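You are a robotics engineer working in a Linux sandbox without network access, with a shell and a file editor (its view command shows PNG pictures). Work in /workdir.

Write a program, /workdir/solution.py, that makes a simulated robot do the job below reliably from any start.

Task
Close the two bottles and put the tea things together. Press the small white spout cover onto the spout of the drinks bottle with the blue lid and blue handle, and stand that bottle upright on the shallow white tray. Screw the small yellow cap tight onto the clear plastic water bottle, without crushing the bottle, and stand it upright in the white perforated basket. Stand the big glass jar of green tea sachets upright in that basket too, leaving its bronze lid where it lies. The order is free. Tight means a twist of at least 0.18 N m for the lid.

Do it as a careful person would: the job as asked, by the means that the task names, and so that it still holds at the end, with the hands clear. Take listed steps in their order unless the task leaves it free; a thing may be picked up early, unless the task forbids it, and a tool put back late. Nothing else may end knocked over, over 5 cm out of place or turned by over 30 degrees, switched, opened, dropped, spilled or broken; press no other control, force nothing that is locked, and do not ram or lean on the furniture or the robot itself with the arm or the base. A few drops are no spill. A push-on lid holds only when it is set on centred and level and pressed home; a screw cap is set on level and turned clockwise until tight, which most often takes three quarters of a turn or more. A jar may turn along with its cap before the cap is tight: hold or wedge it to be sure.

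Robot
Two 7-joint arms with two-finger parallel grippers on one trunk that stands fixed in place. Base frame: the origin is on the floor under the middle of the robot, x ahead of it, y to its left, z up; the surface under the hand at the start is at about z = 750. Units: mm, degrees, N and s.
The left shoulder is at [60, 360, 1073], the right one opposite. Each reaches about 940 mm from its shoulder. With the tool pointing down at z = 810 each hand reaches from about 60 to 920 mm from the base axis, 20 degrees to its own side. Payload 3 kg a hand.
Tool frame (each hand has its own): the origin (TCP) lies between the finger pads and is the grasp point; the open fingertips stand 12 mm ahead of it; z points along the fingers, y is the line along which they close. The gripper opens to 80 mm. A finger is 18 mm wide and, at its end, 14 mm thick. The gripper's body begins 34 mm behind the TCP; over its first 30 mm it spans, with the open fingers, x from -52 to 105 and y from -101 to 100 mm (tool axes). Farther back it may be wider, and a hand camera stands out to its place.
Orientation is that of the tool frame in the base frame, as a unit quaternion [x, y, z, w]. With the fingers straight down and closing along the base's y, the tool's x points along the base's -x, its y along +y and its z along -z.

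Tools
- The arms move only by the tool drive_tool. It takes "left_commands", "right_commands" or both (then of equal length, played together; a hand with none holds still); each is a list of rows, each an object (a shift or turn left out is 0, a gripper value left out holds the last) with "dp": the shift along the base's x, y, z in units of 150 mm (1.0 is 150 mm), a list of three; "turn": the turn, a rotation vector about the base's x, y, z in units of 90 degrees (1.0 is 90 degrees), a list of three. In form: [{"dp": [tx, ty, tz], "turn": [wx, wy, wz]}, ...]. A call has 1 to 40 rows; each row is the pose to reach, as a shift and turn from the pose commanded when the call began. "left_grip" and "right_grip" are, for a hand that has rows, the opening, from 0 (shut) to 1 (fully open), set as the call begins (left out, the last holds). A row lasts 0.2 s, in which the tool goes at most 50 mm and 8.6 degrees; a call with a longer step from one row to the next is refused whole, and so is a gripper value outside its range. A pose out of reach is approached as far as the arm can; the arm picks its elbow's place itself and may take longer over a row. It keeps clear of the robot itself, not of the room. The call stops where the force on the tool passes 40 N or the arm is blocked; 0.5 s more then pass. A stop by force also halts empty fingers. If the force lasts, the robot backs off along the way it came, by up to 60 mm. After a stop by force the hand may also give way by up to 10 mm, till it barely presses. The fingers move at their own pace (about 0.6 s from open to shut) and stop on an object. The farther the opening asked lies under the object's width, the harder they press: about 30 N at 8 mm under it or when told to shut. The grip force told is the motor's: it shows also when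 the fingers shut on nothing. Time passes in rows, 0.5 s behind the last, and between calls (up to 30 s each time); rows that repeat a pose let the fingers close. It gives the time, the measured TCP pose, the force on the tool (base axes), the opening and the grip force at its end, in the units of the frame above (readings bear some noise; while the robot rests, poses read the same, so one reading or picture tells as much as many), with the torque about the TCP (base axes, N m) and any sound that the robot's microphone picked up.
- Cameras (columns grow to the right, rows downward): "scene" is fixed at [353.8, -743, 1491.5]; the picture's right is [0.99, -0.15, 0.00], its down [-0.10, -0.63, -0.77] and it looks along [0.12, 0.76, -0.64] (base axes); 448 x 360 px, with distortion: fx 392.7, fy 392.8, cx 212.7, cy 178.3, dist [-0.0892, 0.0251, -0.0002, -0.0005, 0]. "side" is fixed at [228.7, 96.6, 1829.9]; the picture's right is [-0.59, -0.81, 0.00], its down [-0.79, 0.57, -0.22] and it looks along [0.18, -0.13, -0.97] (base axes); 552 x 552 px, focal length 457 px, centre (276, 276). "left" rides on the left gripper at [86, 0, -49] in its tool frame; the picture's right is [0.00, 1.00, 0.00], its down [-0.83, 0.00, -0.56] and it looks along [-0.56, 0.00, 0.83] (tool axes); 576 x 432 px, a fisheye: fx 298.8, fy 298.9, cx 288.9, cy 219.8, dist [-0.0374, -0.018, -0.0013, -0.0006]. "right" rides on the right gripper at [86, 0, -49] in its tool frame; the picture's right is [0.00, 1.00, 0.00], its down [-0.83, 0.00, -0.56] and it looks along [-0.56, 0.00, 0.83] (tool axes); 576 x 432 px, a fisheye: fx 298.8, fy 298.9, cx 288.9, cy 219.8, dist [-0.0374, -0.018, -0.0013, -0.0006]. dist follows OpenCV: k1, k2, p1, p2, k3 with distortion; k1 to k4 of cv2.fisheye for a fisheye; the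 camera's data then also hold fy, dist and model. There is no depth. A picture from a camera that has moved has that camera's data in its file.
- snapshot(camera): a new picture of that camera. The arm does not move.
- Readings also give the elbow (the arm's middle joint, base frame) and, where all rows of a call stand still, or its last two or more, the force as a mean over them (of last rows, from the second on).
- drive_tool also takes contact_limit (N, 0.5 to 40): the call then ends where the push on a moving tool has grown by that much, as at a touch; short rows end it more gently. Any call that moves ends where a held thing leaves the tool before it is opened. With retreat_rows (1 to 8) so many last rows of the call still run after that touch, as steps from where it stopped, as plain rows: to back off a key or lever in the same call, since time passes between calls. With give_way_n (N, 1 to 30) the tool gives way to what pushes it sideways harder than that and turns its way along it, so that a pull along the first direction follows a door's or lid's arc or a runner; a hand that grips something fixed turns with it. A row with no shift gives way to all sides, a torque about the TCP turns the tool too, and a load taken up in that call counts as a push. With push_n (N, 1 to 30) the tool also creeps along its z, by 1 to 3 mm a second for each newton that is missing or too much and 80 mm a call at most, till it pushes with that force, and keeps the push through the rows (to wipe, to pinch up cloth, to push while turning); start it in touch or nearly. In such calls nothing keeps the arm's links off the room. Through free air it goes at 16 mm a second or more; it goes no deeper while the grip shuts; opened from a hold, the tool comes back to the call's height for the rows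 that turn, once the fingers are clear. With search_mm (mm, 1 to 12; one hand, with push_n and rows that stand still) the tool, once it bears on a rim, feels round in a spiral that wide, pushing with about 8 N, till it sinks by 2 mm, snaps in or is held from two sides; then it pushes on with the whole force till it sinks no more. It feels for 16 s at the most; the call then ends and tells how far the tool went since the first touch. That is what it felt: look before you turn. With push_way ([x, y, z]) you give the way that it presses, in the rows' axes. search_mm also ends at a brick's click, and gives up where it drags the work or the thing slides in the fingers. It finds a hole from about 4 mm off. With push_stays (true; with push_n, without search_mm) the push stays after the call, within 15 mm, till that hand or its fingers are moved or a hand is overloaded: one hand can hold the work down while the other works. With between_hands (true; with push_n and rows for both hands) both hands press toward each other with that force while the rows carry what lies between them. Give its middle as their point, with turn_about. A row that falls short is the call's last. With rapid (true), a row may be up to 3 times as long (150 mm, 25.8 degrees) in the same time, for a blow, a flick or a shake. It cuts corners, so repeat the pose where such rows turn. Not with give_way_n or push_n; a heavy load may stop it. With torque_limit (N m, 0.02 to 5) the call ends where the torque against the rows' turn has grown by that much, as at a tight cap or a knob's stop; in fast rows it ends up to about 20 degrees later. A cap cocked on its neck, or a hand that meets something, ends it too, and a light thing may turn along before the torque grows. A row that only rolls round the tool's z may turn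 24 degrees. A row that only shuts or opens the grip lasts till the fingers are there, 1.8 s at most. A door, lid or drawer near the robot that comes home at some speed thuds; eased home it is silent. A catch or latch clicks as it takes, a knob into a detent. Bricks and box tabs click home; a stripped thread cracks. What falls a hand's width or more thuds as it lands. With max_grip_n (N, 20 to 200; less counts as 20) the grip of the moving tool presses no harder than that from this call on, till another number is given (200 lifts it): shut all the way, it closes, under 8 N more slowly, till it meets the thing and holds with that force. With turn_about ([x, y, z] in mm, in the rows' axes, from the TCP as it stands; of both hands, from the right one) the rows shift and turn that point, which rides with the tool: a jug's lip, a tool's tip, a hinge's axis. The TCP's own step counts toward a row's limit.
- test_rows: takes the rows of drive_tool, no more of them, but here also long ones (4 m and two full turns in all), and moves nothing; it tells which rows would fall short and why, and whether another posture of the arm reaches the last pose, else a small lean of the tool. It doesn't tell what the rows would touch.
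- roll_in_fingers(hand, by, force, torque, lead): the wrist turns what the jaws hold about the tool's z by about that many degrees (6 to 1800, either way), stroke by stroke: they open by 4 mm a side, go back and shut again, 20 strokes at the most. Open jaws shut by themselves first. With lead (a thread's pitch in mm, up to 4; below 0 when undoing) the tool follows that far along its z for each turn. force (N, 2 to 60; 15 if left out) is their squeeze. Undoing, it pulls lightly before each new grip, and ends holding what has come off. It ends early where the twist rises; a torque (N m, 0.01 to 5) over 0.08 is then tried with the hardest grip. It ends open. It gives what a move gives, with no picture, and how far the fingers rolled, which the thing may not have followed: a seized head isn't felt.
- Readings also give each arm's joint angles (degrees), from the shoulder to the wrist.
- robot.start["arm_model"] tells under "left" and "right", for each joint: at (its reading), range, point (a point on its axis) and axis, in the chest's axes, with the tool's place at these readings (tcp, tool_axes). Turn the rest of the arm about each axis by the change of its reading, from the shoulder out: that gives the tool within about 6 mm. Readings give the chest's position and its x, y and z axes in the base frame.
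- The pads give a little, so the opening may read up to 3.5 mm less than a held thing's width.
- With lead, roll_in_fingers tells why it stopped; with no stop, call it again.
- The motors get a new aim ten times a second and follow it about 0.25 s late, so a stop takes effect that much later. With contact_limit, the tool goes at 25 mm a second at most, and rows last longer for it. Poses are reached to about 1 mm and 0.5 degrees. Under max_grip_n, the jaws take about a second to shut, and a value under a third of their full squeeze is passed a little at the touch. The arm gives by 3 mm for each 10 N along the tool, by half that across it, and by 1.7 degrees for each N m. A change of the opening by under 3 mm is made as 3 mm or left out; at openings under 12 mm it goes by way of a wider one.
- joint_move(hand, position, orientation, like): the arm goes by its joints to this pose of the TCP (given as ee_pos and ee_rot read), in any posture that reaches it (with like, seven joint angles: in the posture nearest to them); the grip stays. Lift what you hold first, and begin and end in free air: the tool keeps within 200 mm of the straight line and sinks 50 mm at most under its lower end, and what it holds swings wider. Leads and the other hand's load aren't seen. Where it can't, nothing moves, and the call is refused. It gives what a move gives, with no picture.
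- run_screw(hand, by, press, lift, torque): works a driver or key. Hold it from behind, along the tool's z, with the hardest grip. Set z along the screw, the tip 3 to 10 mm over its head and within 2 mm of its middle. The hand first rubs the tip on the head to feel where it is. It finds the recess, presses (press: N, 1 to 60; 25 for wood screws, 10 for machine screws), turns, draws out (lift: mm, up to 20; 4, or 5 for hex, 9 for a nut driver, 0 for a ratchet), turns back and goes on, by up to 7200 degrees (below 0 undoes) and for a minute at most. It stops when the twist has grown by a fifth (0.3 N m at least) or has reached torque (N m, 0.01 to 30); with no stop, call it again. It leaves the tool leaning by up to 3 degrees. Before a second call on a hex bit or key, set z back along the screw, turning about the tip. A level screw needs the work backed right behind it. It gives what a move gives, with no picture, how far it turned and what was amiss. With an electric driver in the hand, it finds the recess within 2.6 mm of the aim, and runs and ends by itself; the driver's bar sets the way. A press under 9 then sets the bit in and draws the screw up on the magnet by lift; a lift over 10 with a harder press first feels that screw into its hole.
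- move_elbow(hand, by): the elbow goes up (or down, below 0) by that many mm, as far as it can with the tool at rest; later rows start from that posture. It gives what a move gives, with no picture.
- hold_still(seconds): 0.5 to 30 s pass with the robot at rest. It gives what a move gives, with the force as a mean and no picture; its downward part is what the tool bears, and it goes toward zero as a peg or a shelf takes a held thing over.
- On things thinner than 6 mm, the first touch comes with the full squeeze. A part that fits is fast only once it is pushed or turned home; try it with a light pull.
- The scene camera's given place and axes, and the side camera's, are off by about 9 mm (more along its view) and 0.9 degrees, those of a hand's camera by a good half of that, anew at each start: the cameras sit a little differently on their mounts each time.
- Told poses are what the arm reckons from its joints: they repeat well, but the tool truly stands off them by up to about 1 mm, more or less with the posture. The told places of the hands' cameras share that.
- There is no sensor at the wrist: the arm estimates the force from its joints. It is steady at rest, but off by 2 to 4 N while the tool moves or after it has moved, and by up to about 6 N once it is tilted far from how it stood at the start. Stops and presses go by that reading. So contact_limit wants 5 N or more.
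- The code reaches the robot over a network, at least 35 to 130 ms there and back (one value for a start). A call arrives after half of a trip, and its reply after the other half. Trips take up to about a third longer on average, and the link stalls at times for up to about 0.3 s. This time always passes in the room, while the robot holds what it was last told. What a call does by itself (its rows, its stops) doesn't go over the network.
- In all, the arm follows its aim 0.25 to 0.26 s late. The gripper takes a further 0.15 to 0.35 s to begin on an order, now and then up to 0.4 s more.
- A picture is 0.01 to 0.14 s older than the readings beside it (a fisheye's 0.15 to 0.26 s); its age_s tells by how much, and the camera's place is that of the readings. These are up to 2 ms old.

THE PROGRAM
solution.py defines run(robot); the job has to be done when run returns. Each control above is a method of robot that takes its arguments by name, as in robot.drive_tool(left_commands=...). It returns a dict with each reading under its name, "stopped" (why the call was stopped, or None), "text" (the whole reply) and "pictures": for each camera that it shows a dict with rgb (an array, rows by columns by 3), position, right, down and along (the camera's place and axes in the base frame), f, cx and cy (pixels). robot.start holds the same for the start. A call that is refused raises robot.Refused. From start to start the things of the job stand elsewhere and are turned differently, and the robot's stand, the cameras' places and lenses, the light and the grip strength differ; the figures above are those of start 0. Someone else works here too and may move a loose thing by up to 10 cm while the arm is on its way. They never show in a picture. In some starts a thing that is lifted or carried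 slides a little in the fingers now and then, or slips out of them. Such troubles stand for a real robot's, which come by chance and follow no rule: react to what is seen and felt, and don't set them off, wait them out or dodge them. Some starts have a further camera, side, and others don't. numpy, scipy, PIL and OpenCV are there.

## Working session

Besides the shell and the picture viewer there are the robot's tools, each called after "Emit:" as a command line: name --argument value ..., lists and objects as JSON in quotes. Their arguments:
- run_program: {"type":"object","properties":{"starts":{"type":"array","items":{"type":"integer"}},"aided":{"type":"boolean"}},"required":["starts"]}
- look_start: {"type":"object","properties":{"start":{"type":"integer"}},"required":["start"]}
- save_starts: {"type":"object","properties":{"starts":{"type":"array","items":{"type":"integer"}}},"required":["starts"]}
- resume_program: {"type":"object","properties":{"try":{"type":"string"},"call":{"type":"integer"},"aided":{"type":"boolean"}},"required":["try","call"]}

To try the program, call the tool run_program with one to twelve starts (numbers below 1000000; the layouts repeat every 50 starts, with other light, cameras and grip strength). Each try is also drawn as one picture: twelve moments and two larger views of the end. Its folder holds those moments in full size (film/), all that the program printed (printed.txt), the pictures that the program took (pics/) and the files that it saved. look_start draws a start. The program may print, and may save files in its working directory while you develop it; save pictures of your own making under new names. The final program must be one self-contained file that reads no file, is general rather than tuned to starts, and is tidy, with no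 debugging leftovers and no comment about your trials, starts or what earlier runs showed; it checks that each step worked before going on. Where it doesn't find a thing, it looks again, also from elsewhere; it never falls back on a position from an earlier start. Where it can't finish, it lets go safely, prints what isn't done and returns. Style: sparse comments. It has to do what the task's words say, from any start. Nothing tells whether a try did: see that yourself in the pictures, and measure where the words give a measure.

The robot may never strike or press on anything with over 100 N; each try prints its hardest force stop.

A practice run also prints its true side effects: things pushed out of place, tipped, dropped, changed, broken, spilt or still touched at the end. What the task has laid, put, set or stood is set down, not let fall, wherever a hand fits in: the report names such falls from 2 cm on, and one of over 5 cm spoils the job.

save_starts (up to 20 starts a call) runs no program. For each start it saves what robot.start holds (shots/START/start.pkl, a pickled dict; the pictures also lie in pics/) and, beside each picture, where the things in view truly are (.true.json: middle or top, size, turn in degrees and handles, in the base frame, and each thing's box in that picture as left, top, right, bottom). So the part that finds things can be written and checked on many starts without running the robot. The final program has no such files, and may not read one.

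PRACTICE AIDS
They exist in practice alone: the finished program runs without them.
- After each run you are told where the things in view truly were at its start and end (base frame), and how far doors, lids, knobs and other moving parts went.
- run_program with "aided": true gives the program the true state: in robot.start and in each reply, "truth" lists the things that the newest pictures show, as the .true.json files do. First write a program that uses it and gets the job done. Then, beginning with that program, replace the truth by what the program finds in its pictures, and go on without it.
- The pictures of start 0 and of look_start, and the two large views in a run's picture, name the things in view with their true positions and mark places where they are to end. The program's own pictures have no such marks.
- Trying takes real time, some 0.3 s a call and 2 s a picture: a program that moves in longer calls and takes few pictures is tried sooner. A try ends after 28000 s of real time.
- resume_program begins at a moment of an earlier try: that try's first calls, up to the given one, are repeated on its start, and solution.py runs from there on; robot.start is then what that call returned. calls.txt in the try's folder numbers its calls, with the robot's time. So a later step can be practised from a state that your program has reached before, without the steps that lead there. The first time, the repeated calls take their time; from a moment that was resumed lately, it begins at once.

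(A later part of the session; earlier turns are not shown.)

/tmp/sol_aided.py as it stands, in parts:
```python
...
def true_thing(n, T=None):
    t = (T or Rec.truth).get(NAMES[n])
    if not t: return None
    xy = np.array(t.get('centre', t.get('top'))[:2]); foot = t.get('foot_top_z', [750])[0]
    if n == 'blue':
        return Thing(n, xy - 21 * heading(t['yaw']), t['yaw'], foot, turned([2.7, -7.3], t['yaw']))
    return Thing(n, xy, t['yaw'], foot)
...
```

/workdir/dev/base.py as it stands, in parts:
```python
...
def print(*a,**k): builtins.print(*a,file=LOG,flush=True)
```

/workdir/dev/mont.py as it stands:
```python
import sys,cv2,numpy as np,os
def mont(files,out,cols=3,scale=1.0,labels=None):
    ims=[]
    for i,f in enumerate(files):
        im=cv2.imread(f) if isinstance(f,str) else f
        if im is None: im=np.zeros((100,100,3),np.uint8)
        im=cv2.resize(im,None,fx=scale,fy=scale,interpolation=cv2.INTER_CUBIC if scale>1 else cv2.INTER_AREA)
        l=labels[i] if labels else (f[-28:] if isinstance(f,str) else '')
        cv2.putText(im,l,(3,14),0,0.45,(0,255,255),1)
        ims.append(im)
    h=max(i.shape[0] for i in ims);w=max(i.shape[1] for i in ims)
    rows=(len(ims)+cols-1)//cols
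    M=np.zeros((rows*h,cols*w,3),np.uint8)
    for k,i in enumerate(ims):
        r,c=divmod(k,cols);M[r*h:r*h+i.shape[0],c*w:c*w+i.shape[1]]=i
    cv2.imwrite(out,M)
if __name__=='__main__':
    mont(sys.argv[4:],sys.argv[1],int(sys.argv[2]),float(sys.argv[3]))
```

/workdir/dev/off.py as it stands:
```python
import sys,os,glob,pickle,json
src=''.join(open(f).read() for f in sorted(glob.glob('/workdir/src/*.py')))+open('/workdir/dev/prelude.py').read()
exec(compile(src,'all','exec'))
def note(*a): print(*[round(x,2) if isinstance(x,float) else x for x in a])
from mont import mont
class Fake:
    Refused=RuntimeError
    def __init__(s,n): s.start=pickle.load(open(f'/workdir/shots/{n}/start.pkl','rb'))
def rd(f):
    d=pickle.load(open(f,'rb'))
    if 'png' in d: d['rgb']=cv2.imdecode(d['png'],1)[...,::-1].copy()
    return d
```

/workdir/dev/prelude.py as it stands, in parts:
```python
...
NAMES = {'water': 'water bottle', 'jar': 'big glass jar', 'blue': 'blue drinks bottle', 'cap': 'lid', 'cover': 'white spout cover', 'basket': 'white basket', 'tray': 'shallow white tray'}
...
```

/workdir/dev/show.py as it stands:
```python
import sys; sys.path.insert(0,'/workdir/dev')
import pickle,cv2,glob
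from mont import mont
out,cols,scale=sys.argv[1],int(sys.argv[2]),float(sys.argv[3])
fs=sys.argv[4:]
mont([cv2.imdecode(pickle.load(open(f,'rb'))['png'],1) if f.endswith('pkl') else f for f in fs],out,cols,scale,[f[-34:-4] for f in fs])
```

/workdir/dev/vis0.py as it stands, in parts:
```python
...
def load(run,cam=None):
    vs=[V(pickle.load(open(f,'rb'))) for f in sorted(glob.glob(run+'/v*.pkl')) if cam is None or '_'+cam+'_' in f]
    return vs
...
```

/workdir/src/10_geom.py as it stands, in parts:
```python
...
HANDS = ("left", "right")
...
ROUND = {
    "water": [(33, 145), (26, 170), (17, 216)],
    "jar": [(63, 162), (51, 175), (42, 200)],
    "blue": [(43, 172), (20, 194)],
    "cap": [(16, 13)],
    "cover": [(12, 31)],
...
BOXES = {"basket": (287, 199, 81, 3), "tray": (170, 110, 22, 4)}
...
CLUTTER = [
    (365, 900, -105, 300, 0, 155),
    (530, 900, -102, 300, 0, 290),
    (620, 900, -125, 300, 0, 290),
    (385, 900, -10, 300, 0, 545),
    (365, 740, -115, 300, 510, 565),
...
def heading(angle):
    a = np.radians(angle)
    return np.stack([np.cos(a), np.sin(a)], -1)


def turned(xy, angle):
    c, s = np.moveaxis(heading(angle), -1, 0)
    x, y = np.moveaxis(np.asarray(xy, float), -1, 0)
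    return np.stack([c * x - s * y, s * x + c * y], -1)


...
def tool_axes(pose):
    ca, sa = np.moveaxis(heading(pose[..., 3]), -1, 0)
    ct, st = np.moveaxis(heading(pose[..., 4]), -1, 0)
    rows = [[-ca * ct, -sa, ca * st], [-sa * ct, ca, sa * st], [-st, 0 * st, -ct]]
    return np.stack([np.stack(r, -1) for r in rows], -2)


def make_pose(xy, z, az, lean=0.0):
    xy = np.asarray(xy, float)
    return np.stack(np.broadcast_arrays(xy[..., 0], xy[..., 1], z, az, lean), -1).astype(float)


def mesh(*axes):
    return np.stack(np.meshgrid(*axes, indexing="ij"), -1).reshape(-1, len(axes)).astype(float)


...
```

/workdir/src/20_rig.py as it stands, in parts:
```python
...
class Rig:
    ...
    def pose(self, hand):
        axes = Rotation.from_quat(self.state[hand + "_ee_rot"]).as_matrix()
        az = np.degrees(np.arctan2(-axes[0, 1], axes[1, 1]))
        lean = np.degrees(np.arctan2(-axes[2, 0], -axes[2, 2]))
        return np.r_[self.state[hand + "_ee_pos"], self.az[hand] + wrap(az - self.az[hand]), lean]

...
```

```bash
cd /workdir; ls shots | head -60; ls shots/0 shots/0/pics; ls runs/016_start3 | head -80; cat shots/0/pics/000_scene.true.json | head -c 3500
```

```text
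0
1
10
11
12
13
14
15
16
17
18
19
2
20
21
22
23
24
25
26
27
28
29
3
4
5
6
7
8
9
shots/0:
pics
start.pkl

shots/0/pics:
000_left.json
000_left.png
000_left.true.json
000_right.json
000_right.png
000_right.true.json
000_scene.json
000_scene.png
000_scene.true.json
000_side.json
000_side.png
000_side.true.json
calls.txt
film
film.png
log.txt
pics
printed.txt
solution.py
v002_left_first.pkl
v004_right_first.pkl
v009_left_survey.pkl
v011_left_survey.pkl
v013_left_survey.pkl
v015_left_survey.pkl
v017_left_survey.pkl
v020_right_survey.pkl
v022_right_survey.pkl
v024_right_survey.pkl
v026_right_survey.pkl
v028_right_survey.pkl
v032_left_look_water.pkl
v034_left_look_water.pkl
v038_left_over_water.pkl
v042_left_look_water.pkl
v045_left_look_cap.pkl
v047_left_look_cap.pkl
v052_left_look_water.pkl
v055_left_look_water.pkl
v059_right_hold.pkl
v061_left_look_water.pkl
v063_left_look_water.pkl
v076_left_look_water.pkl
v080_left_look_jar.pkl
v082_left_look_jar.pkl
v086_left_over_jar.pkl
v091_left_look_jar.pkl
v094_left_look_water.pkl
v096_left_look_water.pkl
v100_left_over_water.pkl
v105_left_look_water.pkl
v109_right_look_blue.pkl
v111_right_look_blue.pkl
v115_right_over_blue.pkl
v120_right_look_blue.pkl
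v124_right_look_cover.pkl
v126_right_look_cover.pkl
v132_right_look_blue.pkl
v134_right_look_blue.pkl
v146_right_look_blue.pkl
{"time_s": 0.0, "things": [{"name": "blue bottle lid", "centre": [664.0, -179.0, 920.0], "size": [89.0, 91.0, 46.0], "yaw": -168.0, "tilt": 0, "foot_top_z": [897.0, 943.0], "box": [291, 193, 335, 228]}, {"name": "water bottle", "centre": [823.0, -7.0, 856.0], "size": [64.0, 64.0, 213.0], "yaw": -68.0, "tilt": 0, "foot_top_z": [750.0, 963.0], "box": [325, 134, 359, 207]}, {"name": "blue drinks bottle", "centre": [645.0, -182.0, 831.0], "size": [124.0, 82.0, 162.0], "yaw": -168.0, "tilt": 0, "foot_top_z": [750.0, 912.0], "handles": [[600.0, -192.0, 850.0]], "box": [277, 212, 331, 268]}, {"name": "shallow white tray", "centre": [326.0, 175.0, 761.0], "size": [170.0, 110.0, 22.0], "yaw": 6.0, "tilt": 0, "foot_top_z": [750.0, 772.0], "box": [122, 156, 184, 192]}, {"name": "white basket", "top": [425.0, -151.0, 753.0], "size": [230.0, 144.0], "yaw": -76.0}, {"name": "big glass jar", "centre": [705.0, -38.0, 850.0], "size": [125.0, 125.0, 200.0], "yaw": -90.0, "tilt": 0, "foot_top_z": [750.0, 950.0], "box": [279, 149, 333, 216]}, {"name": "green bag of rice crackers", "centre": [746.0, -520.0, 1145.0], "size": [125.0, 175.0, 40.0], "yaw": -88.0, "tilt": 0, "foot_top_z": [1125.0, 1165.0], "box": [419, 230, 452, 275]}, {"name": "controller thumb stick", "centre": [638.0, -380.0, 802.0], "handles": [[638.0, -380.0, 804.0]], "moves": "turns", "axis": [0.03, -1.0, 0.0], "pivot": [638.0, -380.0, 790.0], "now": 0.0, "shut_open": [0.0, 22.0]}, {"name": "controller grip button", "centre": [579.0, -368.0, 770.0], "handles": [[579.0, -364.0, 770.0]], "moves": "slides", "axis": [0.03, -1.0, 0.0], "now": -0.0, "shut_open": [0.0, 3.0], "box": [288, 325, 296, 331]}, {"name":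 "game controller", "centre": [589.0, -374.0, 773.0], "size": [72.0, 139.0, 46.0], "yaw": -88.0, "tilt": 0, "foot_top_z": [750.0, 796.0], "box": [267, 307, 310, 355]}, {"name": "biscuit tub lid", "centre": [817.0, 389.0, 1025.0], "size": [89.0, 89.0, 15.0], "yaw": -90.0, "tilt": 0, "foot_top_z": [1017.0, 1032.0]}, {"name": "white plastic basket", "centre": [425.0, -151.0, 790.0], "size": [287.0, 199.0, 81.0], "yaw": -76.0, "tilt": 0, "foot_top_z": [750.0, 831.0], "handles": [[392.0, -18.0, 823.0], [458.0, -284.0, 823.0]], "box": [143, 189, 267, 314]}, {"name": "tea sachet", "centre": [673.0, -43.0, 822.0], "size": [44.0, 128.0, 11.0], "yaw": -79.0, "tilt": 97, "foot_top_z": [754.0, 890.0], "box": [287, 177, 300, 211]}, {"name": "tea sachet", "centre": [716.0, -67.0, 818.0], "size": [44.0, 128.0, 11.0], "yaw": 31.0, "tilt": 106, "foot_top_z": [753.0, 883.0], "box": [314, 185, 328, 194]}, {"name": "big parcel", "centre": [749.0, -595.0, 1015.0], "size": [300.0, 405.0, 220.0], "yaw": -93.0, "tilt": 0, "foot_top_z": [905.0, 1125.0], "box": [303, 228, 452, 371]}, {"name": "tea sachet", "centre": [701.0, -44.0, 821.0], "size": [44.0, 128.0, 11.0], "yaw": 79.0, "tilt": 102, "foot_top_z": [754.0, 889.0], "box": [299, 175, 314, 195]}]}
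```

```bash
cd /workdir; python3 dev/show.py view/a.png 3 1.0 runs/016_start5/v00[2-9]*.pkl runs/016_start5/v01[0-7]*survey.pkl; ls runs/016_start5 | head -20
```

```text
calls.txt
film
film.png
log.txt
pics
printed.txt
solution.py
v002_left_first.pkl
v004_right_first.pkl
v010_left_survey.pkl
v012_left_survey.pkl
v014_left_survey.pkl
v016_left_survey.pkl
v018_left_survey.pkl
v022_right_survey.pkl
v024_right_survey.pkl
v026_right_survey.pkl
v028_right_survey.pkl
v030_right_survey.pkl
```

View /workdir/view/a.png

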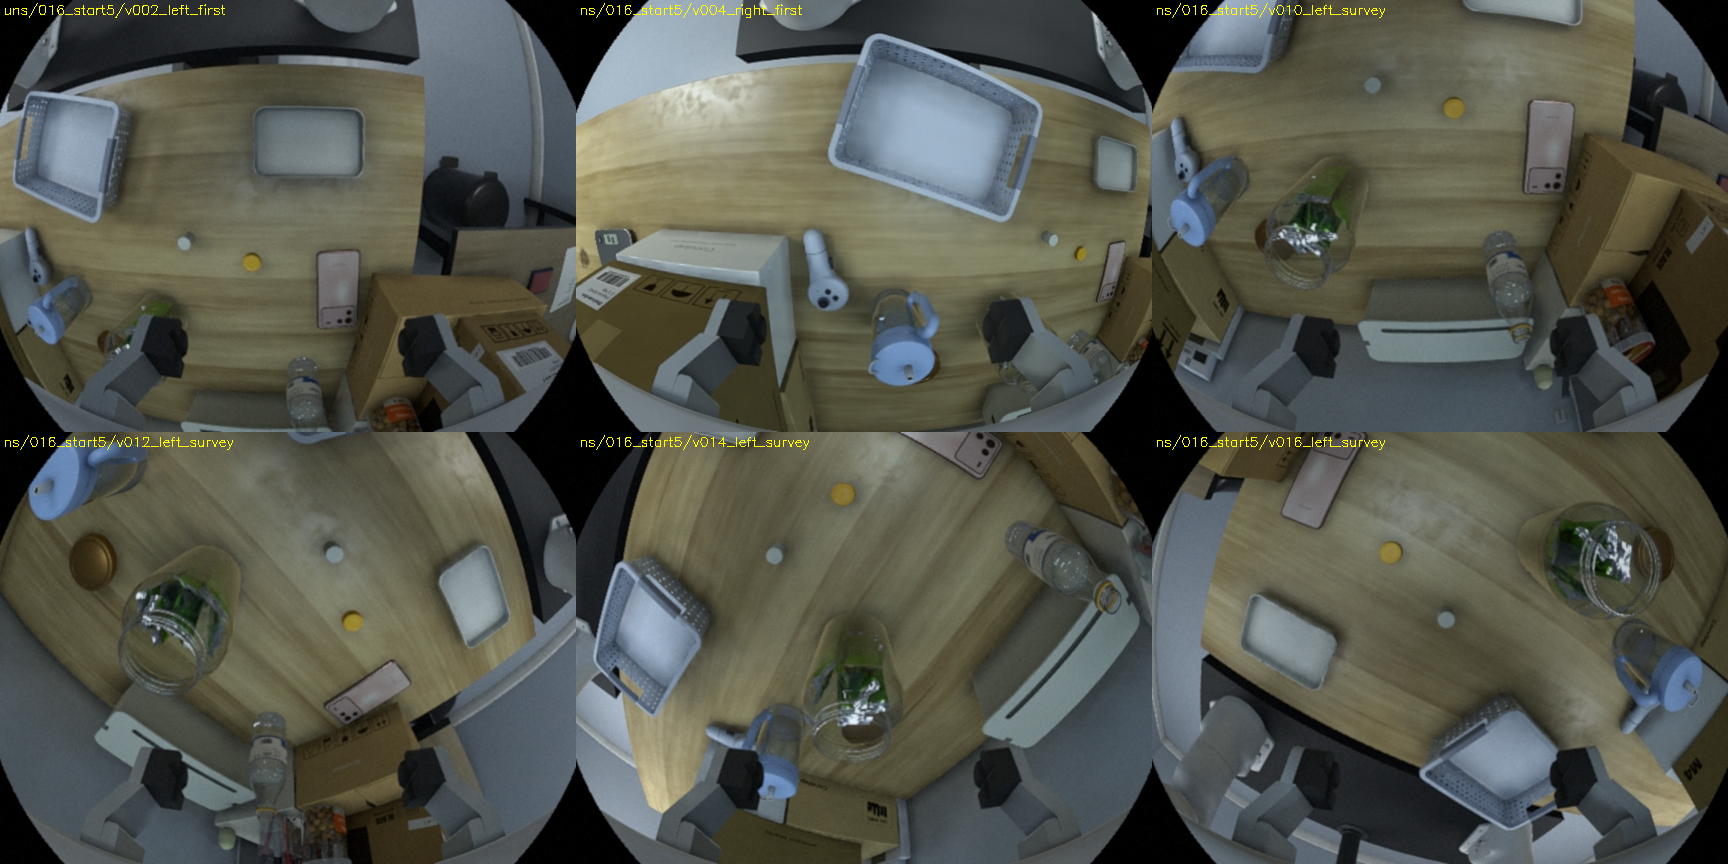

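```bash
cd /workdir; R=runs/016_start3; python3 dev/show.py view/a.png 3 1.0 $R/v032* $R/v034* $R/v047* $R/v052* $R/v059* $R/v061* $R/v063* $R/v076* $R/v080*; python3 dev/show.py view/b.png 3 1.0 $R/v082* $R/v086* $R/v091* $R/v100* $R/v109* $R/v111* $R/v115* $R/v126* $R/v134*
```

```text
(no output)
```

View /workdir/view/a.png

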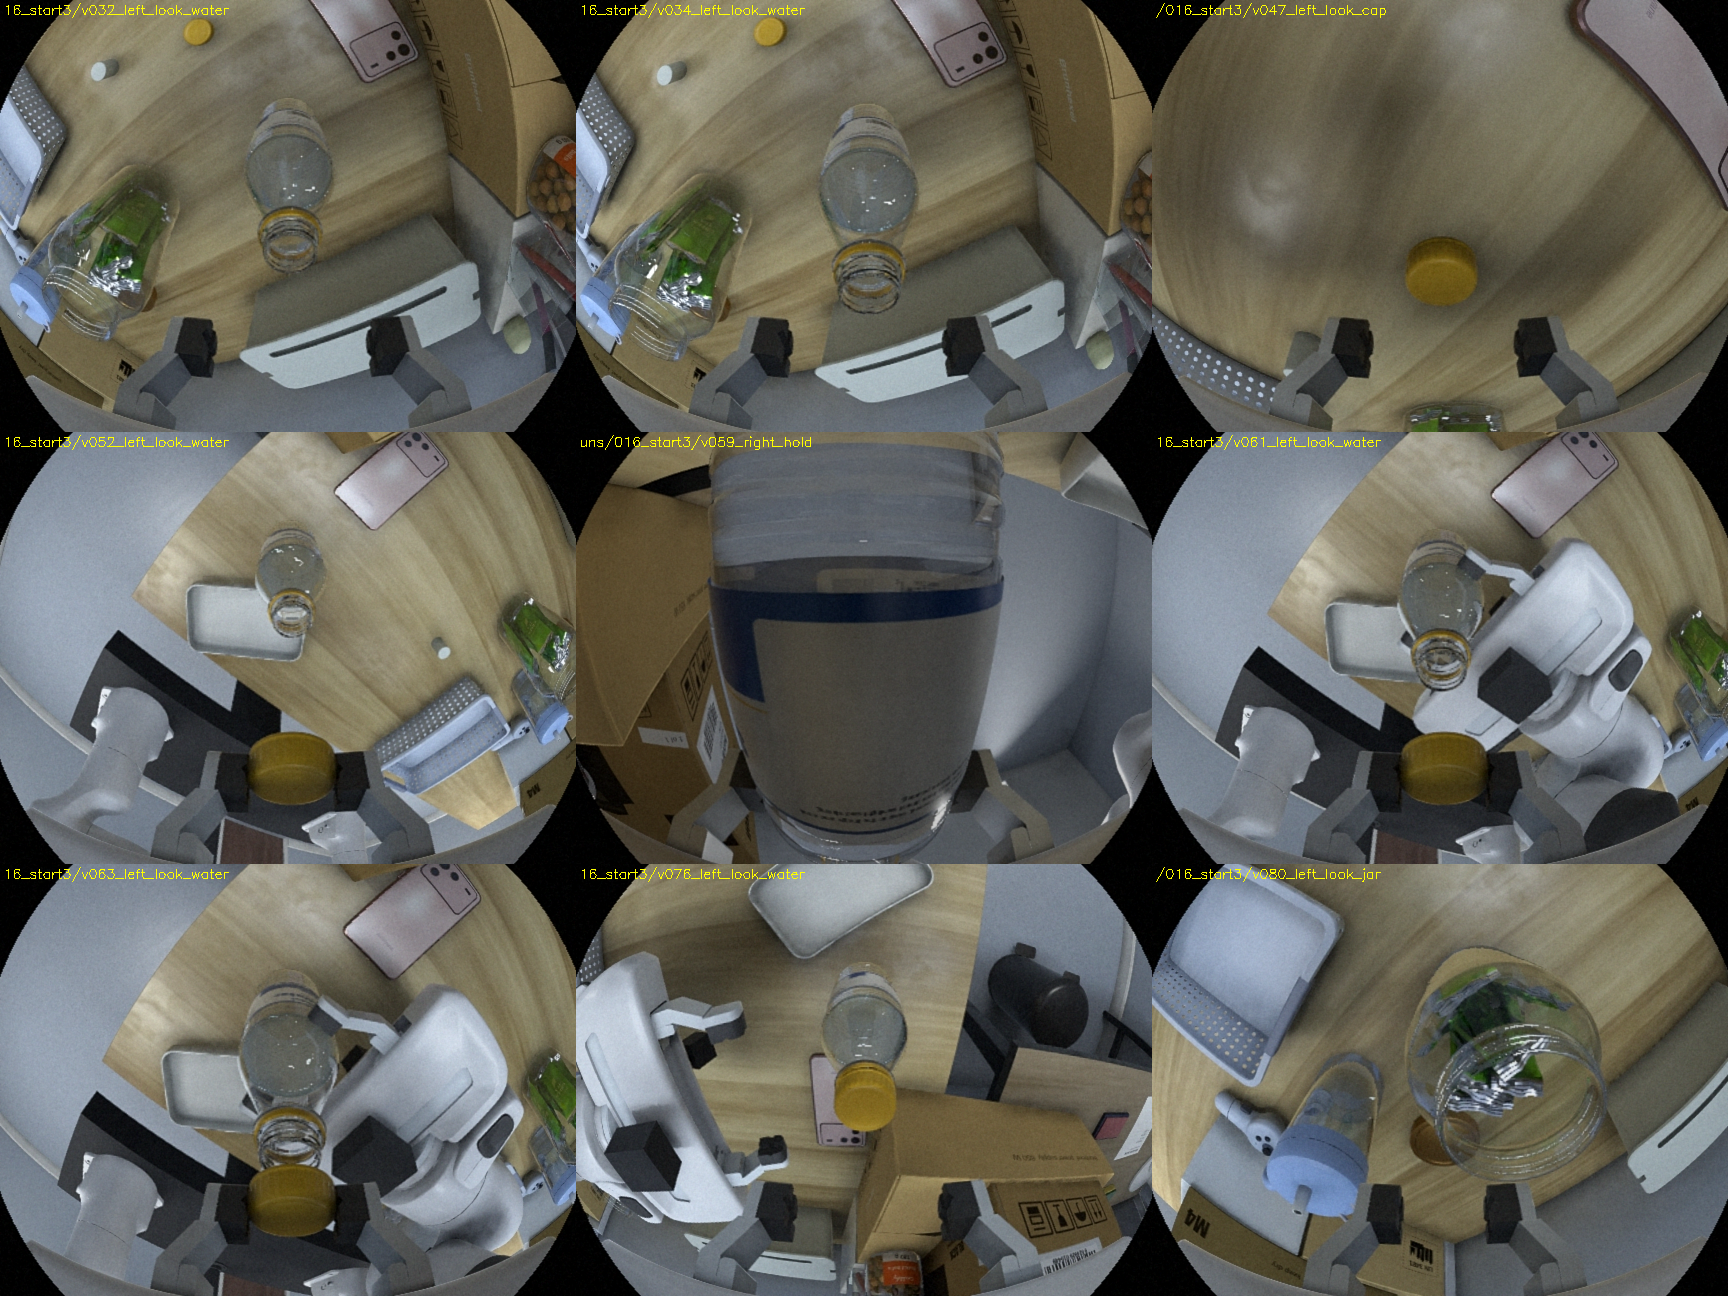

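View /workdir/view/b.png

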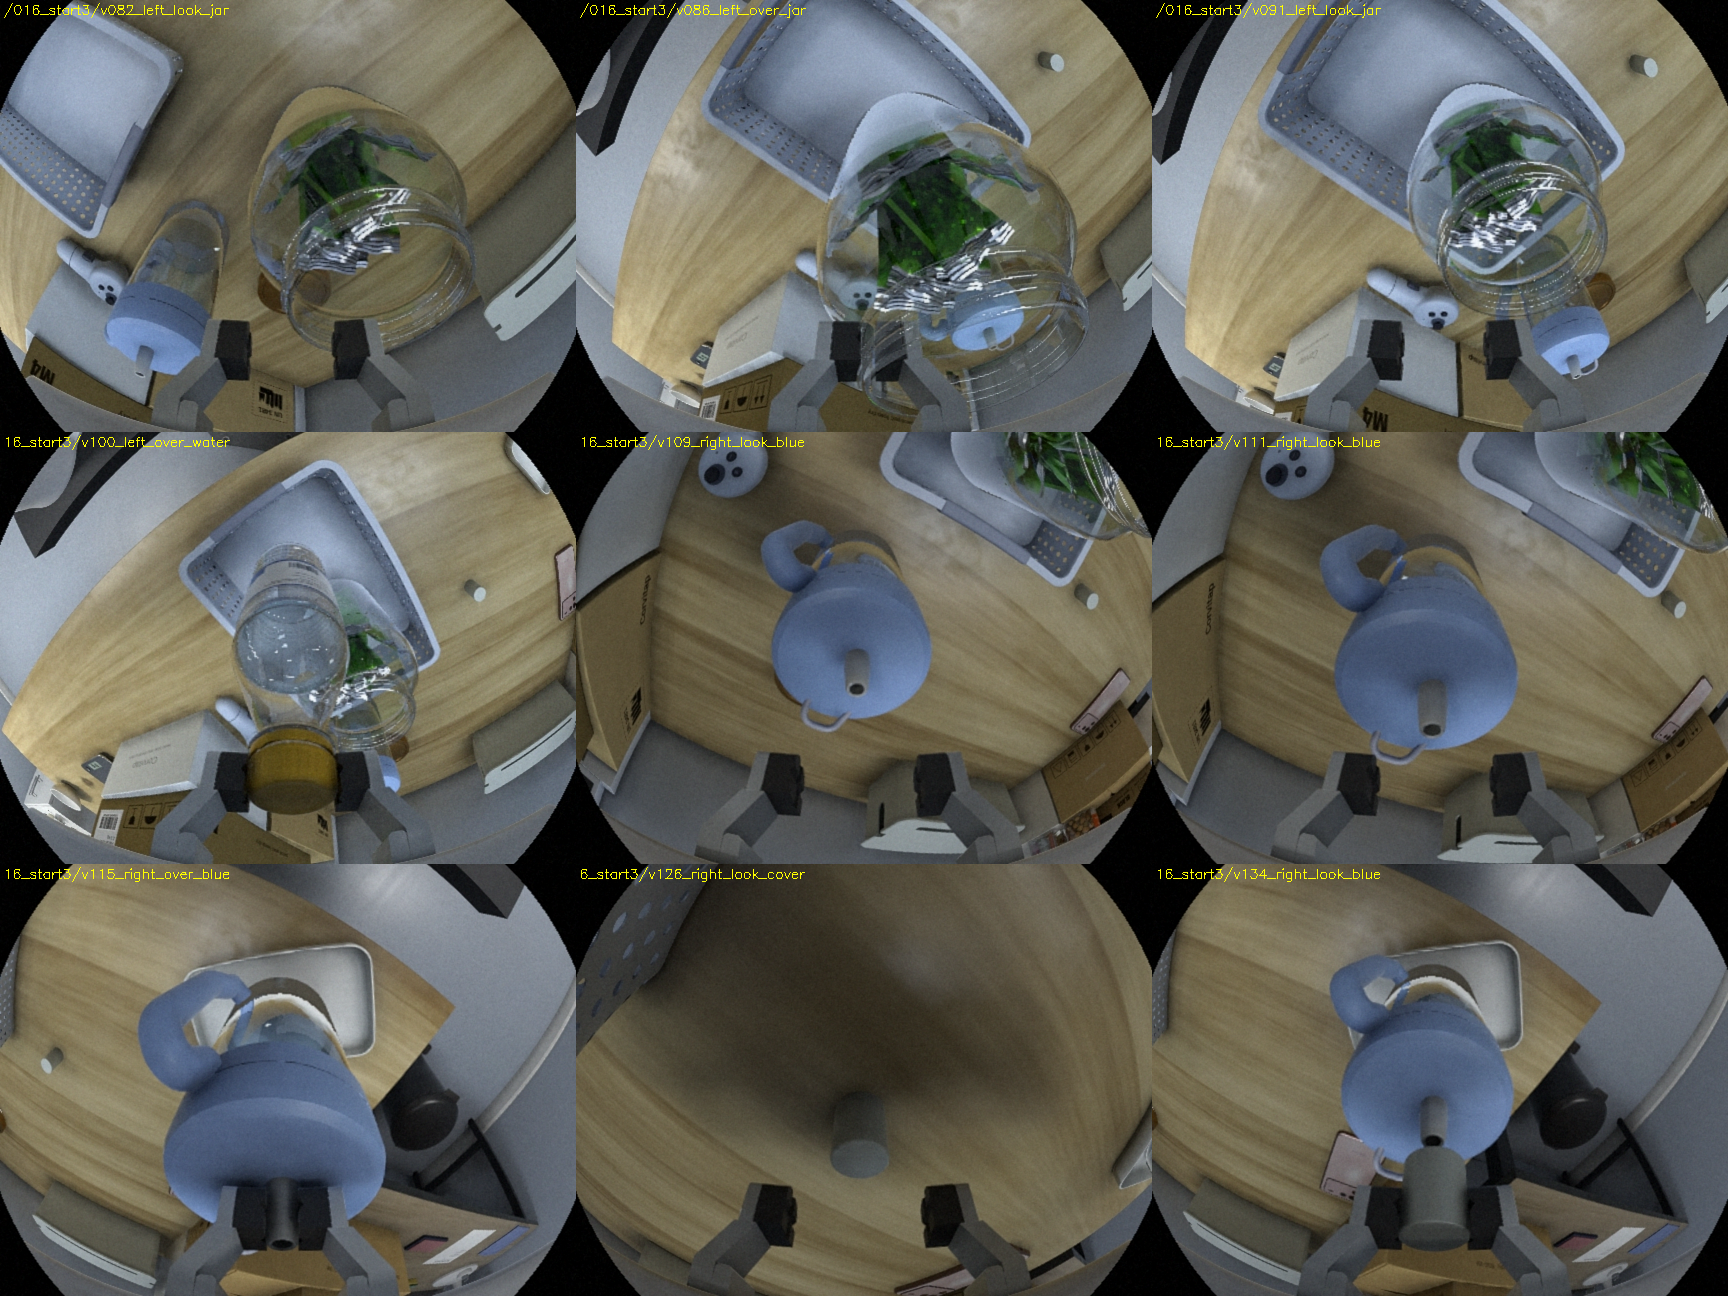

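```bash
cd /workdir; cat dev/setup0.py; cat > /tmp/d.py <<'E'
import sys; sys.path.insert(0,'/workdir/dev')
from off import *
img=np.full((1100,1400,3),255,np.uint8)
def px(p): return (int(700-p[1]),int(1100-p[0]))
col={'water':(255,0,0),'blue':(200,100,0),'jar':(0,150,0),'cap':(0,200,255),'cover':(100,100,100),'tray':(0,0,255),'basket':(200,0,200)}
for n in range(30):
    T={}
    for f in glob.glob(f'shots/{n}/pics/*.true.json'):
        for t in json.load(open(f))['things']: T[t['name']]=t
    j=true_thing('jar',T); d=np.round((j.xy-[705,-38.5])/50)*50
    s=pickle.load(open(f'shots/{n}/start.pkl','rb'))
    out=[]
    for k in NAMES:
        t=true_thing(k,T)
        if t is None: out.append(k+' --'); continue
        p=t.xy-d
        if k in BOXES:
            l,w=BOXES[k][:2]; P=p+turned(np.array([(1,1),(1,-1),(-1,-1),(-1,1)])*[l/2,w/2],t.yaw)
            cv2.polylines(img,[np.int32([px(q) for q in P])],True,col[k],1)
        else: cv2.circle(img,px(p),ROUND[k][0][0],col[k],2)
    if n<6: print(n,d,s['left_ee_pos'],s['right_ee_pos'],list(s['pictures']))
for x0,x1,y0,y1,z0,z1 in CLUTTER: cv2.rectangle(img,px((240+x0,445+y0)),px((240+x1,445+y1)),(0,0,0),1)
cv2.line(img,px((240,445)),px((240,-700)),(0,0,0),2); cv2.line(img,px((240,445)),px((700,445)),(0,0,0),2)
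cv2.imwrite('view/a.png',cv2.resize(img[:950],None,fx=0.7,fy=0.7,interpolation=cv2.INTER_AREA))
E
python3 /tmp/d.py
```

```text
from off import *
import off; exec(open('/workdir/dev/teyes.py').read(),off.__dict__)
import time
def setup(n):
    r=Fake(n); T={}
    for f in glob.glob(f'/workdir/shots/{n}/pics/*.true.json'):
        for t in json.load(open(f))['things']: T[t['name']]=t
    for f in sorted(glob.glob(f'/workdir/runs/*_start{n}/v*survey.pkl'))[:12]:
        for t in pickle.load(open(f,'rb'))['truth'] or []: T.setdefault(t['name'],t)
    job=Job(r); w=job.world; rig=job.rig
    for k in NAMES:
        t=true_thing(k,T)
        if t: w.things[k]=t
    d=np.round((w.things['jar'].xy-[705,-38.5])/50)*50; w.corner=np.array([240,445.])+d
    w.litter=[(639+d[0],301+d[1],3,80,38,0,0,760),(820+d[0],-200+d[1],0,0,0,48,0,772),(589+d[0],-374+d[1],0,65,35,0,0,805)]
    w.things['cap']=Thing('cap',d+[580,150]); w.things['cover']=Thing('cover',d+[540,40])
    if 'basket' not in w.things or 'blue' not in w.things: return None
    rig.state=dict(rig.state)
    for h in HANDS:
        q=rig.postures(h,rig.parked[h][None])[0][0]; rig.state[h+'_joint angles']=np.degrees(q)
    return job
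0 [0. 0.] [515.1, 222.7, 1198.1] [563.5, -263.2, 1129.7] ['scene', 'right', 'left', 'side']
1 [50.  0.] [565.3, 258.7, 1182.1] [505.9, -136.1, 1157.6] ['scene', 'right', 'left', 'side']
2 [ 0. -0.] [568.0, 174.1, 1144.0] [473.1, -288.8, 1124.2] ['scene', 'right', 'left', 'side']
3 [50. 50.] [463.9, 267.0, 1135.9] [511.3, -133.3, 1139.4] ['scene', 'right', 'left', 'side']
4 [100. -50.] [672.1, 155.8, 1098.6] [610.2, -296.8, 1141.8] ['scene', 'right', 'left', 'side']
5 [-50.  50.] [496.2, 187.8, 1136.1] [562.9, -180.3, 1176.4] ['scene', 'right', 'left', 'side']
```

View /workdir/view/a.png

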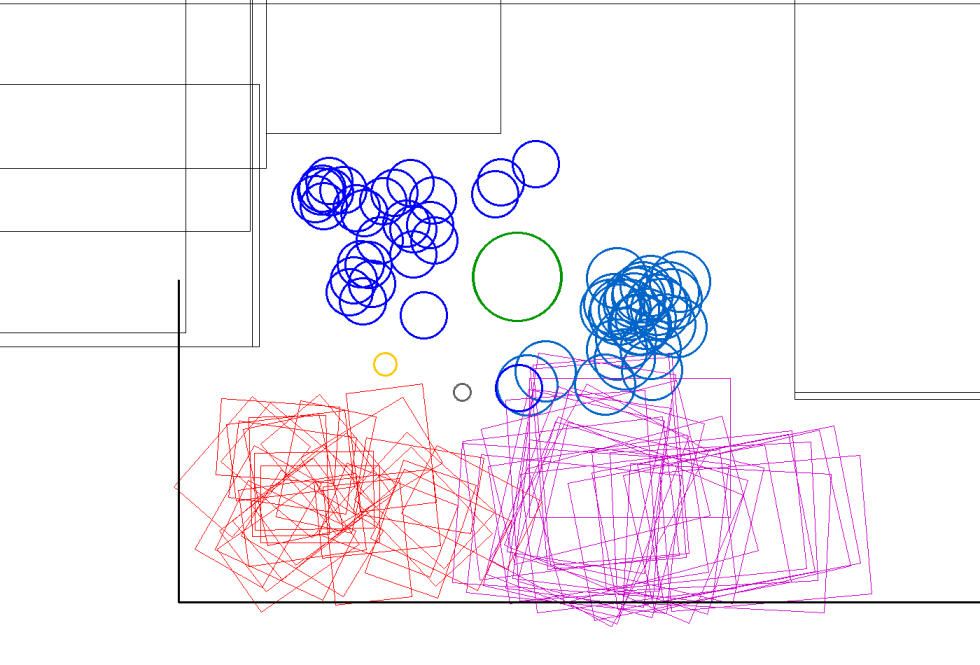

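```bash
cd /workdir; cat > src/25_view.py <<'E'


# Colour measures on log colours taken relative to the table's wood.
LIGHT = np.float32([1, 1, 1]) / 3
COOL = np.float32([-1, 0, 1])
GREEN = np.float32([-0.5, 1, -0.5])


def ramp(value, low, high):
    return np.clip((value - low) / (high - low), 0, 1)


def at_height(xy, z):
    return make_pose(xy, z, 0)[..., :3]


class Camera:
    """What is learnt of a hand's camera: how it sits on its mount, and how it renders the wood."""

    def __init__(self):
        self.mount = np.zeros(6)
        self.wood = np.zeros(3, np.float32)


class View:
    """One picture of a hand's fisheye camera."""

    def __init__(self, picture, camera, pose, gap):
        self.camera, self.pose = camera, pose
        self.told_place = np.array(picture["position"], float)
        self.told_axes = Rotation.from_matrix(np.array([picture[k] for k in ("right", "down", "along")]).T).as_matrix()
        self.focal = np.array([picture["f"], picture.get("fy", picture["f"])])
        self.centre = np.array([picture["cx"], picture["cy"]])
        self.bend = np.r_[picture["dist"][::-1], 1]
        self.image = np.log(cv2.GaussianBlur(np.float32(picture["rgb"]), (0, 0), 0.6) + 8)
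        self.clear = self.unblocked(gap)

    def frame(self):
        mount = self.camera.mount
        return (self.told_place + self.told_axes @ mount[:3],
                self.told_axes @ Rotation.from_rotvec(mount[3:], degrees=True).as_matrix())

    def project(self, points):
        place, axes = self.frame()
        q = (points - place) @ axes
        r = np.hypot(q[..., 0], q[..., 1]) + 1e-9
        angle = np.minimum(np.arctan2(r, q[..., 2]), 1.5)
        return q[..., :2] * (angle * np.polyval(self.bend, angle ** 2) / r)[..., None] * self.focal + self.centre

    def unblocked(self, gap):
        """1 where the picture shows the room and not the hand or the lens's rim."""
        mask = np.zeros(self.image.shape[:2], np.float32)
        cv2.circle(mask, self.centre.astype(int).tolist(), 284, 1, -1)
        parts = [mesh((-13, 13), s * (gap / 2 + np.array([-4, 18])), (-14, 16)) for s in (-1, 1)]
        parts += [np.r_[mesh((-16, 16), s * (gap / 2 + np.array([6, 26])), (-12,)),
                        mesh((-20, 20), s * (gap / 2 + np.array([12, 44])), (-36,))] for s in (-1, 1)]
        parts += [mesh((-30, 30), (y, y + 30), (-33, -45)) for y in range(-105, 100, 30)]
        for part in parts:
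            outline = cv2.convexHull(np.int32(self.project(self.pose[:3] + part @ tool_axes(self.pose).T)))
            cv2.fillConvexPoly(mask, outline, 0)
        return cv2.erode(mask, np.ones((5, 5)), borderValue=0)

    def sample(self, pixels):
        """The colours at a table of pixels, and whether each is in sight."""
        pixels = np.float32(pixels)
        colours = cv2.remap(self.image, pixels, None, cv2.INTER_LINEAR) - self.camera.wood
        return colours, cv2.remap(self.clear, pixels, None, cv2.INTER_NEAREST)
E
cat > dev/data.py <<'E'
from off import *
np.set_printoptions(precision=2,suppress=True,linewidth=200)
def pose_of(state,h):
    a=Rotation.from_quat(state[h+'_ee_rot']).as_matrix()
    return np.r_[state[h+'_ee_pos'],np.degrees(np.arctan2(-a[0,1],a[1,1])),np.degrees(np.arctan2(-a[2,0],-a[2,2]))]
def load(run):
    cams={h:Camera() for h in HANDS}; vs=[]; T={}
    for f in sorted(glob.glob(f'{run}/v*.pkl')):
        d=rd(f); h=d['cam']
        if h not in HANDS: continue
        v=View(d,cams[h],pose_of(d['state'],h),d['state'][h+'_finger_gap'])
        for t in d['truth'] or []: T[t['name']]=t
        v.T=dict(T); v.fresh={t['name'] for t in d['truth'] or []}; v.tag=d['tag']; v.hand=h; v.rgb=d['rgb']; v.n=d['n']; v.run=run; v.gap=d['state'][h+'_finger_gap']; v.state=d['state']; vs.append(v)
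    return cams,vs
RUNS=sorted(glob.glob('/workdir/runs/014_*'))+sorted(glob.glob('/workdir/runs/016_*'))
E
cat dev/mont.py; cat > /tmp/d.py <<'E'
import sys; sys.path.insert(0,'/workdir/dev')
from data import *
cams,vs=load('runs/016_start3')
ims=[]
for v in vs:
    if v.n in(2,32,52,82,86,115):
        im=v.rgb[...,::-1].copy(); cs,_=cv2.findContours(np.uint8(v.clear),cv2.RETR_LIST,cv2.CHAIN_APPROX_NONE); cv2.drawContours(im,cs,-1,(0,0,255),1); ims.append(im)
mont(ims,'view/a.png',3,1.0)
E
python3 /tmp/d.py
```

```text
import sys,cv2,numpy as np,os
def mont(files,out,cols=3,scale=1.0,labels=None):
    ims=[]
    for i,f in enumerate(files):
        im=cv2.imread(f) if isinstance(f,str) else f
        if im is None: im=np.zeros((100,100,3),np.uint8)
        im=cv2.resize(im,None,fx=scale,fy=scale,interpolation=cv2.INTER_CUBIC if scale>1 else cv2.INTER_AREA)
        l=labels[i] if labels else (f[-28:] if isinstance(f,str) else '')
        cv2.putText(im,l,(3,14),0,0.45,(0,255,255),1)
        ims.append(im)
    h=max(i.shape[0] for i in ims);w=max(i.shape[1] for i in ims)
    rows=(len(ims)+cols-1)//cols
    M=np.zeros((rows*h,cols*w,3),np.uint8)
    for k,i in enumerate(ims):
        r,c=divmod(k,cols);M[r*h:r*h+i.shape[0],c*w:c*w+i.shape[1]]=i
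    cv2.imwrite(out,M)
if __name__=='__main__':
    mont(sys.argv[4:],sys.argv[1],int(sys.argv[2]),float(sys.argv[3]))
```

View /workdir/view/a.png

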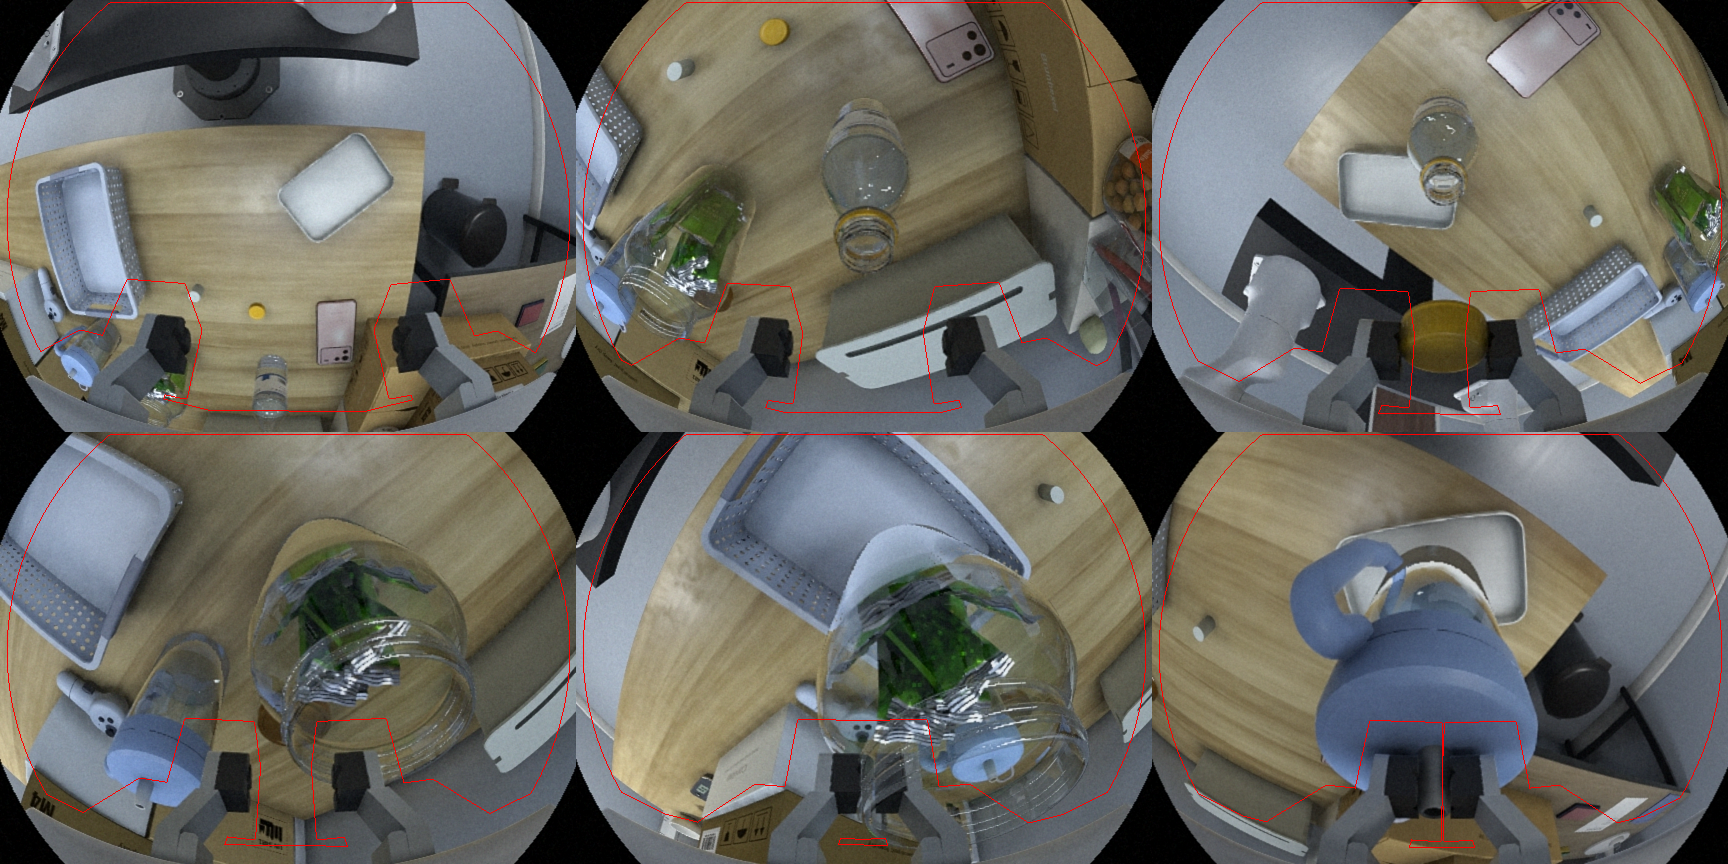

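```bash
cd /workdir; python3 - <<'E'
s=open('src/25_view.py').read()
a=s.index('        parts = [mesh((-13'); b=s.index('        for part in parts')
s=s[:a]+'''        parts = [mesh((-10, 10), s * (gap / 2 + np.array([-1, 14])), (-12, 12)) for s in (-1, 1)]
        parts += [mesh((-10, 10), s * (gap / 2 + np.array([10, 30])), (-12, -34)) for s in (-1, 1)]
        parts += [mesh((-30, 20), (y, y + 30), (-34, -45)) for y in range(-105, 100, 30)]
'''+s[b:]
open('src/25_view.py','w').write(s)
E
python3 /tmp/d.py; cat > /tmp/e.py <<'E'
import sys; sys.path.insert(0,'/workdir/dev')
from data import *
for run in RUNS:
    cams,vs=load(run); vs=[v for v in vs if v.tag in('first','survey')]
    T=vs[-1].T; d=np.round((true_thing('jar',T).xy-[705,-38.5])/50)*50
    G=at_height(mesh(np.arange(300,800,10),np.arange(-300,300,10))+d,750)
    def col(P,vs):
        out=[]
        for v in vs:
            c,ok=v.sample(v.project(np.atleast_2d(P))[None]); out.append(c[ok>0])
        return np.concatenate(out)
    for h in HANDS: cams[h].wood=np.median(col(G,[v for v in vs if v.hand==h]),0)
    print(run[-10:],*[np.exp(cams[h].wood).round() for h in HANDS],end=' | ')
    c=col(G,vs); print('wood cool',np.percentile(c@COOL,[3,25,75]),'light',np.percentile(c@LIGHT,[3,25,75,97]))
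    def th(n): return true_thing(n,T)
    S={'cap':at_height(th('cap').xy,760),'cover':at_height(th('cover').xy,775),'blue':at_height(th('blue').xy+22*heading(np.arange(0,360,60)),921),'jar':at_height(th('jar').xy,830),
       'label':at_height(th('water').xy,830),'tray':at_height(th('tray').xy,754),'basket':at_height(th('basket').xy,760),'bronze':at_height(d+[820,-200],765),'phone':at_height(d+[639,301],758),'card':at_height(d+[700,400],900)}
    print('   ',*[k+str(np.median(col(P,vs),0)@np.c_[LIGHT,COOL,GREEN]).replace('0.','.') for k,P in S.items()])
E
python3 /tmp/e.py
```

```text
014_start0 [132. 116.  97.] [177. 178. 162.] | wood cool [-0.2  -0.1   0.27] light [-0.65 -0.14  0.14  0.39]
    cap[-.02 -.92  .34] cover[ .39  .18 -.01] blue[ .24  .48 -.02] jar[-1.1  -.08  .28] label[-.41  .12 -.03] tray[ .37  .2  -.03] basket[ .34  .27 -.03] bronze[-.47 -.12 -.01] phone[ .15  .17 -.07] card[-.19 -.27  .05]
14_start17 [142. 139. 114.] [177. 173. 149.] | wood cool [-0.21 -0.1   0.27] light [-0.66 -0.14  0.15  0.43]
    cap[-.02 -.88  .32] cover[ .38  .31 -.04] blue[ .25  .58 -.08] jar[-.84  .21  .19] label[-.21  .25 -.06] tray[ .44  .24 -.07] basket[ .41  .29 -.05] bronze[-.7  -.2   .01] phone[ .21  .25 -.07] card[-.21 -.28  .05]
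016_start1 [142. 137. 111.] [143. 137. 112.] | wood cool [-0.15 -0.07  0.25] light [-0.66 -0.14  0.14  0.43]
    cap[-.04 -.99  .37] cover[ .33  .41 -.07] blue[ .32  .69 -.11] jar[-.99 -.13  .19] label[-.11  .17 -.05] tray[ .47  .31 -.07] basket[ .37  .44 -.1 ] bronze[-.62 -.39  .09] phone[ .17  .24 -.09] card[-.14 -.26  .05]
016_start2 [122. 111.  90.] [125. 126. 107.] | wood cool [-0.17 -0.09  0.25] light [-0.62 -0.14  0.15  0.44]
    cap[-.01 -.89  .32] cover[ .4   .3  -.05] blue[ .32  .72 -.1 ] jar[-.93  .01  .2 ] label[-.31  .19 -.05] tray[ .47  .31 -.07] basket[ .4   .43 -.1 ] bronze[-.51 -.15  .14] phone[ .22  .22 -.08] card[-.16 -.27  .03]
016_start3 [144. 140. 117.] [128. 122. 101.] | wood cool [-0.18 -0.09  0.34] light [-0.6  -0.14  0.14  0.44]
    cap[-.   -.93  .35] cover[ .36  .3  -.04] blue[ .32  .67 -.11] jar[-.95 -.03  .18] label[-.27  .14 -.03] tray[ .53  .27 -.06] basket[ .42  .41 -.08] bronze[-.35  .39 -.19] phone[ .2   .23 -.09] card[-.15 -.27  .04]
016_start4 [130. 129. 111.] [158. 153. 131.] | wood cool [-0.2  -0.09  0.28] light [-0.65 -0.14  0.13  0.43]
    cap[ .04 -.76  .26] cover[ .39  .33 -.05] blue[ .26  .62 -.09] jar[-.98 -.08  .27] label[-.22  .12 -.04] tray[ .44  .28 -.06] basket[ .38  .39 -.09] bronze[-.53 -.27  .22] phone[ .15  .23 -.09] card[-.2  -.28  .04]
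016_start5 [109. 107.  86.] [130. 132. 106.] | wood cool [-0.14 -0.06  0.14] light [-0.62 -0.14  0.14  0.49]
    cap[-.01 -.86  .33] cover[ .4   .33 -.05] blue[ .3   .74 -.11] jar[-.9   .09  .22] label[-.19  .22 -.06] tray[ .43  .35 -.07] basket[ .52  .43 -.1 ] bronze[-.56 -.32  .  ] phone[ .2   .25 -.08] card[-.19 -.24  .04]
016_start6 [174. 160. 126.] [168. 152. 115.] | wood cool [-0.14 -0.06  0.09] light [-0.65 -0.15  0.11  0.35]
    cap[ .01 -.75  .27] cover[ .38  .34 -.06] blue[ .29  .71 -.12] jar[-.8   .1   .12] label[-.26  .2  -.04] tray[ .45  .34 -.08] basket[ .51  .39 -.08] bronze[-.77 -.34  .07] phone[ .16  .29 -.09] card[-.27 -.22  .03]
016_start7 [177. 162. 127.] [172. 153. 120.] | wood cool [-0.13 -0.05  0.08] light [-0.59 -0.1   0.1   0.31]
    cap[-.03 -.9   .35] cover[ .35  .35 -.06] blue[ .31  .68 -.1 ] jar[-.74 -.06  .31] label[-.17  .18 -.05] tray[ .44  .34 -.08] basket[ .4   .43 -.1 ] bronze[-.66 -.27  .12] phone[ .15  .26 -.1 ] card[-.17 -.21  .05]
016_start8 [175. 163. 140.] [188. 180. 161.] | wood cool [-0.21 -0.11  0.27] light [-0.67 -0.15  0.14  0.38]
    cap[ .08 -.67  .28] cover[ .37  .21 -.03] blue[ .23  .49 -.03] jar[-.93  .    .19] label[-.12  .12 -.01] tray[ .47  .24 -.05] basket[ .37  .23 -.02] bronze[-.62 -.31  .06] phone[ .19  .17 -.07] card[-.17 -.31  .07]
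```

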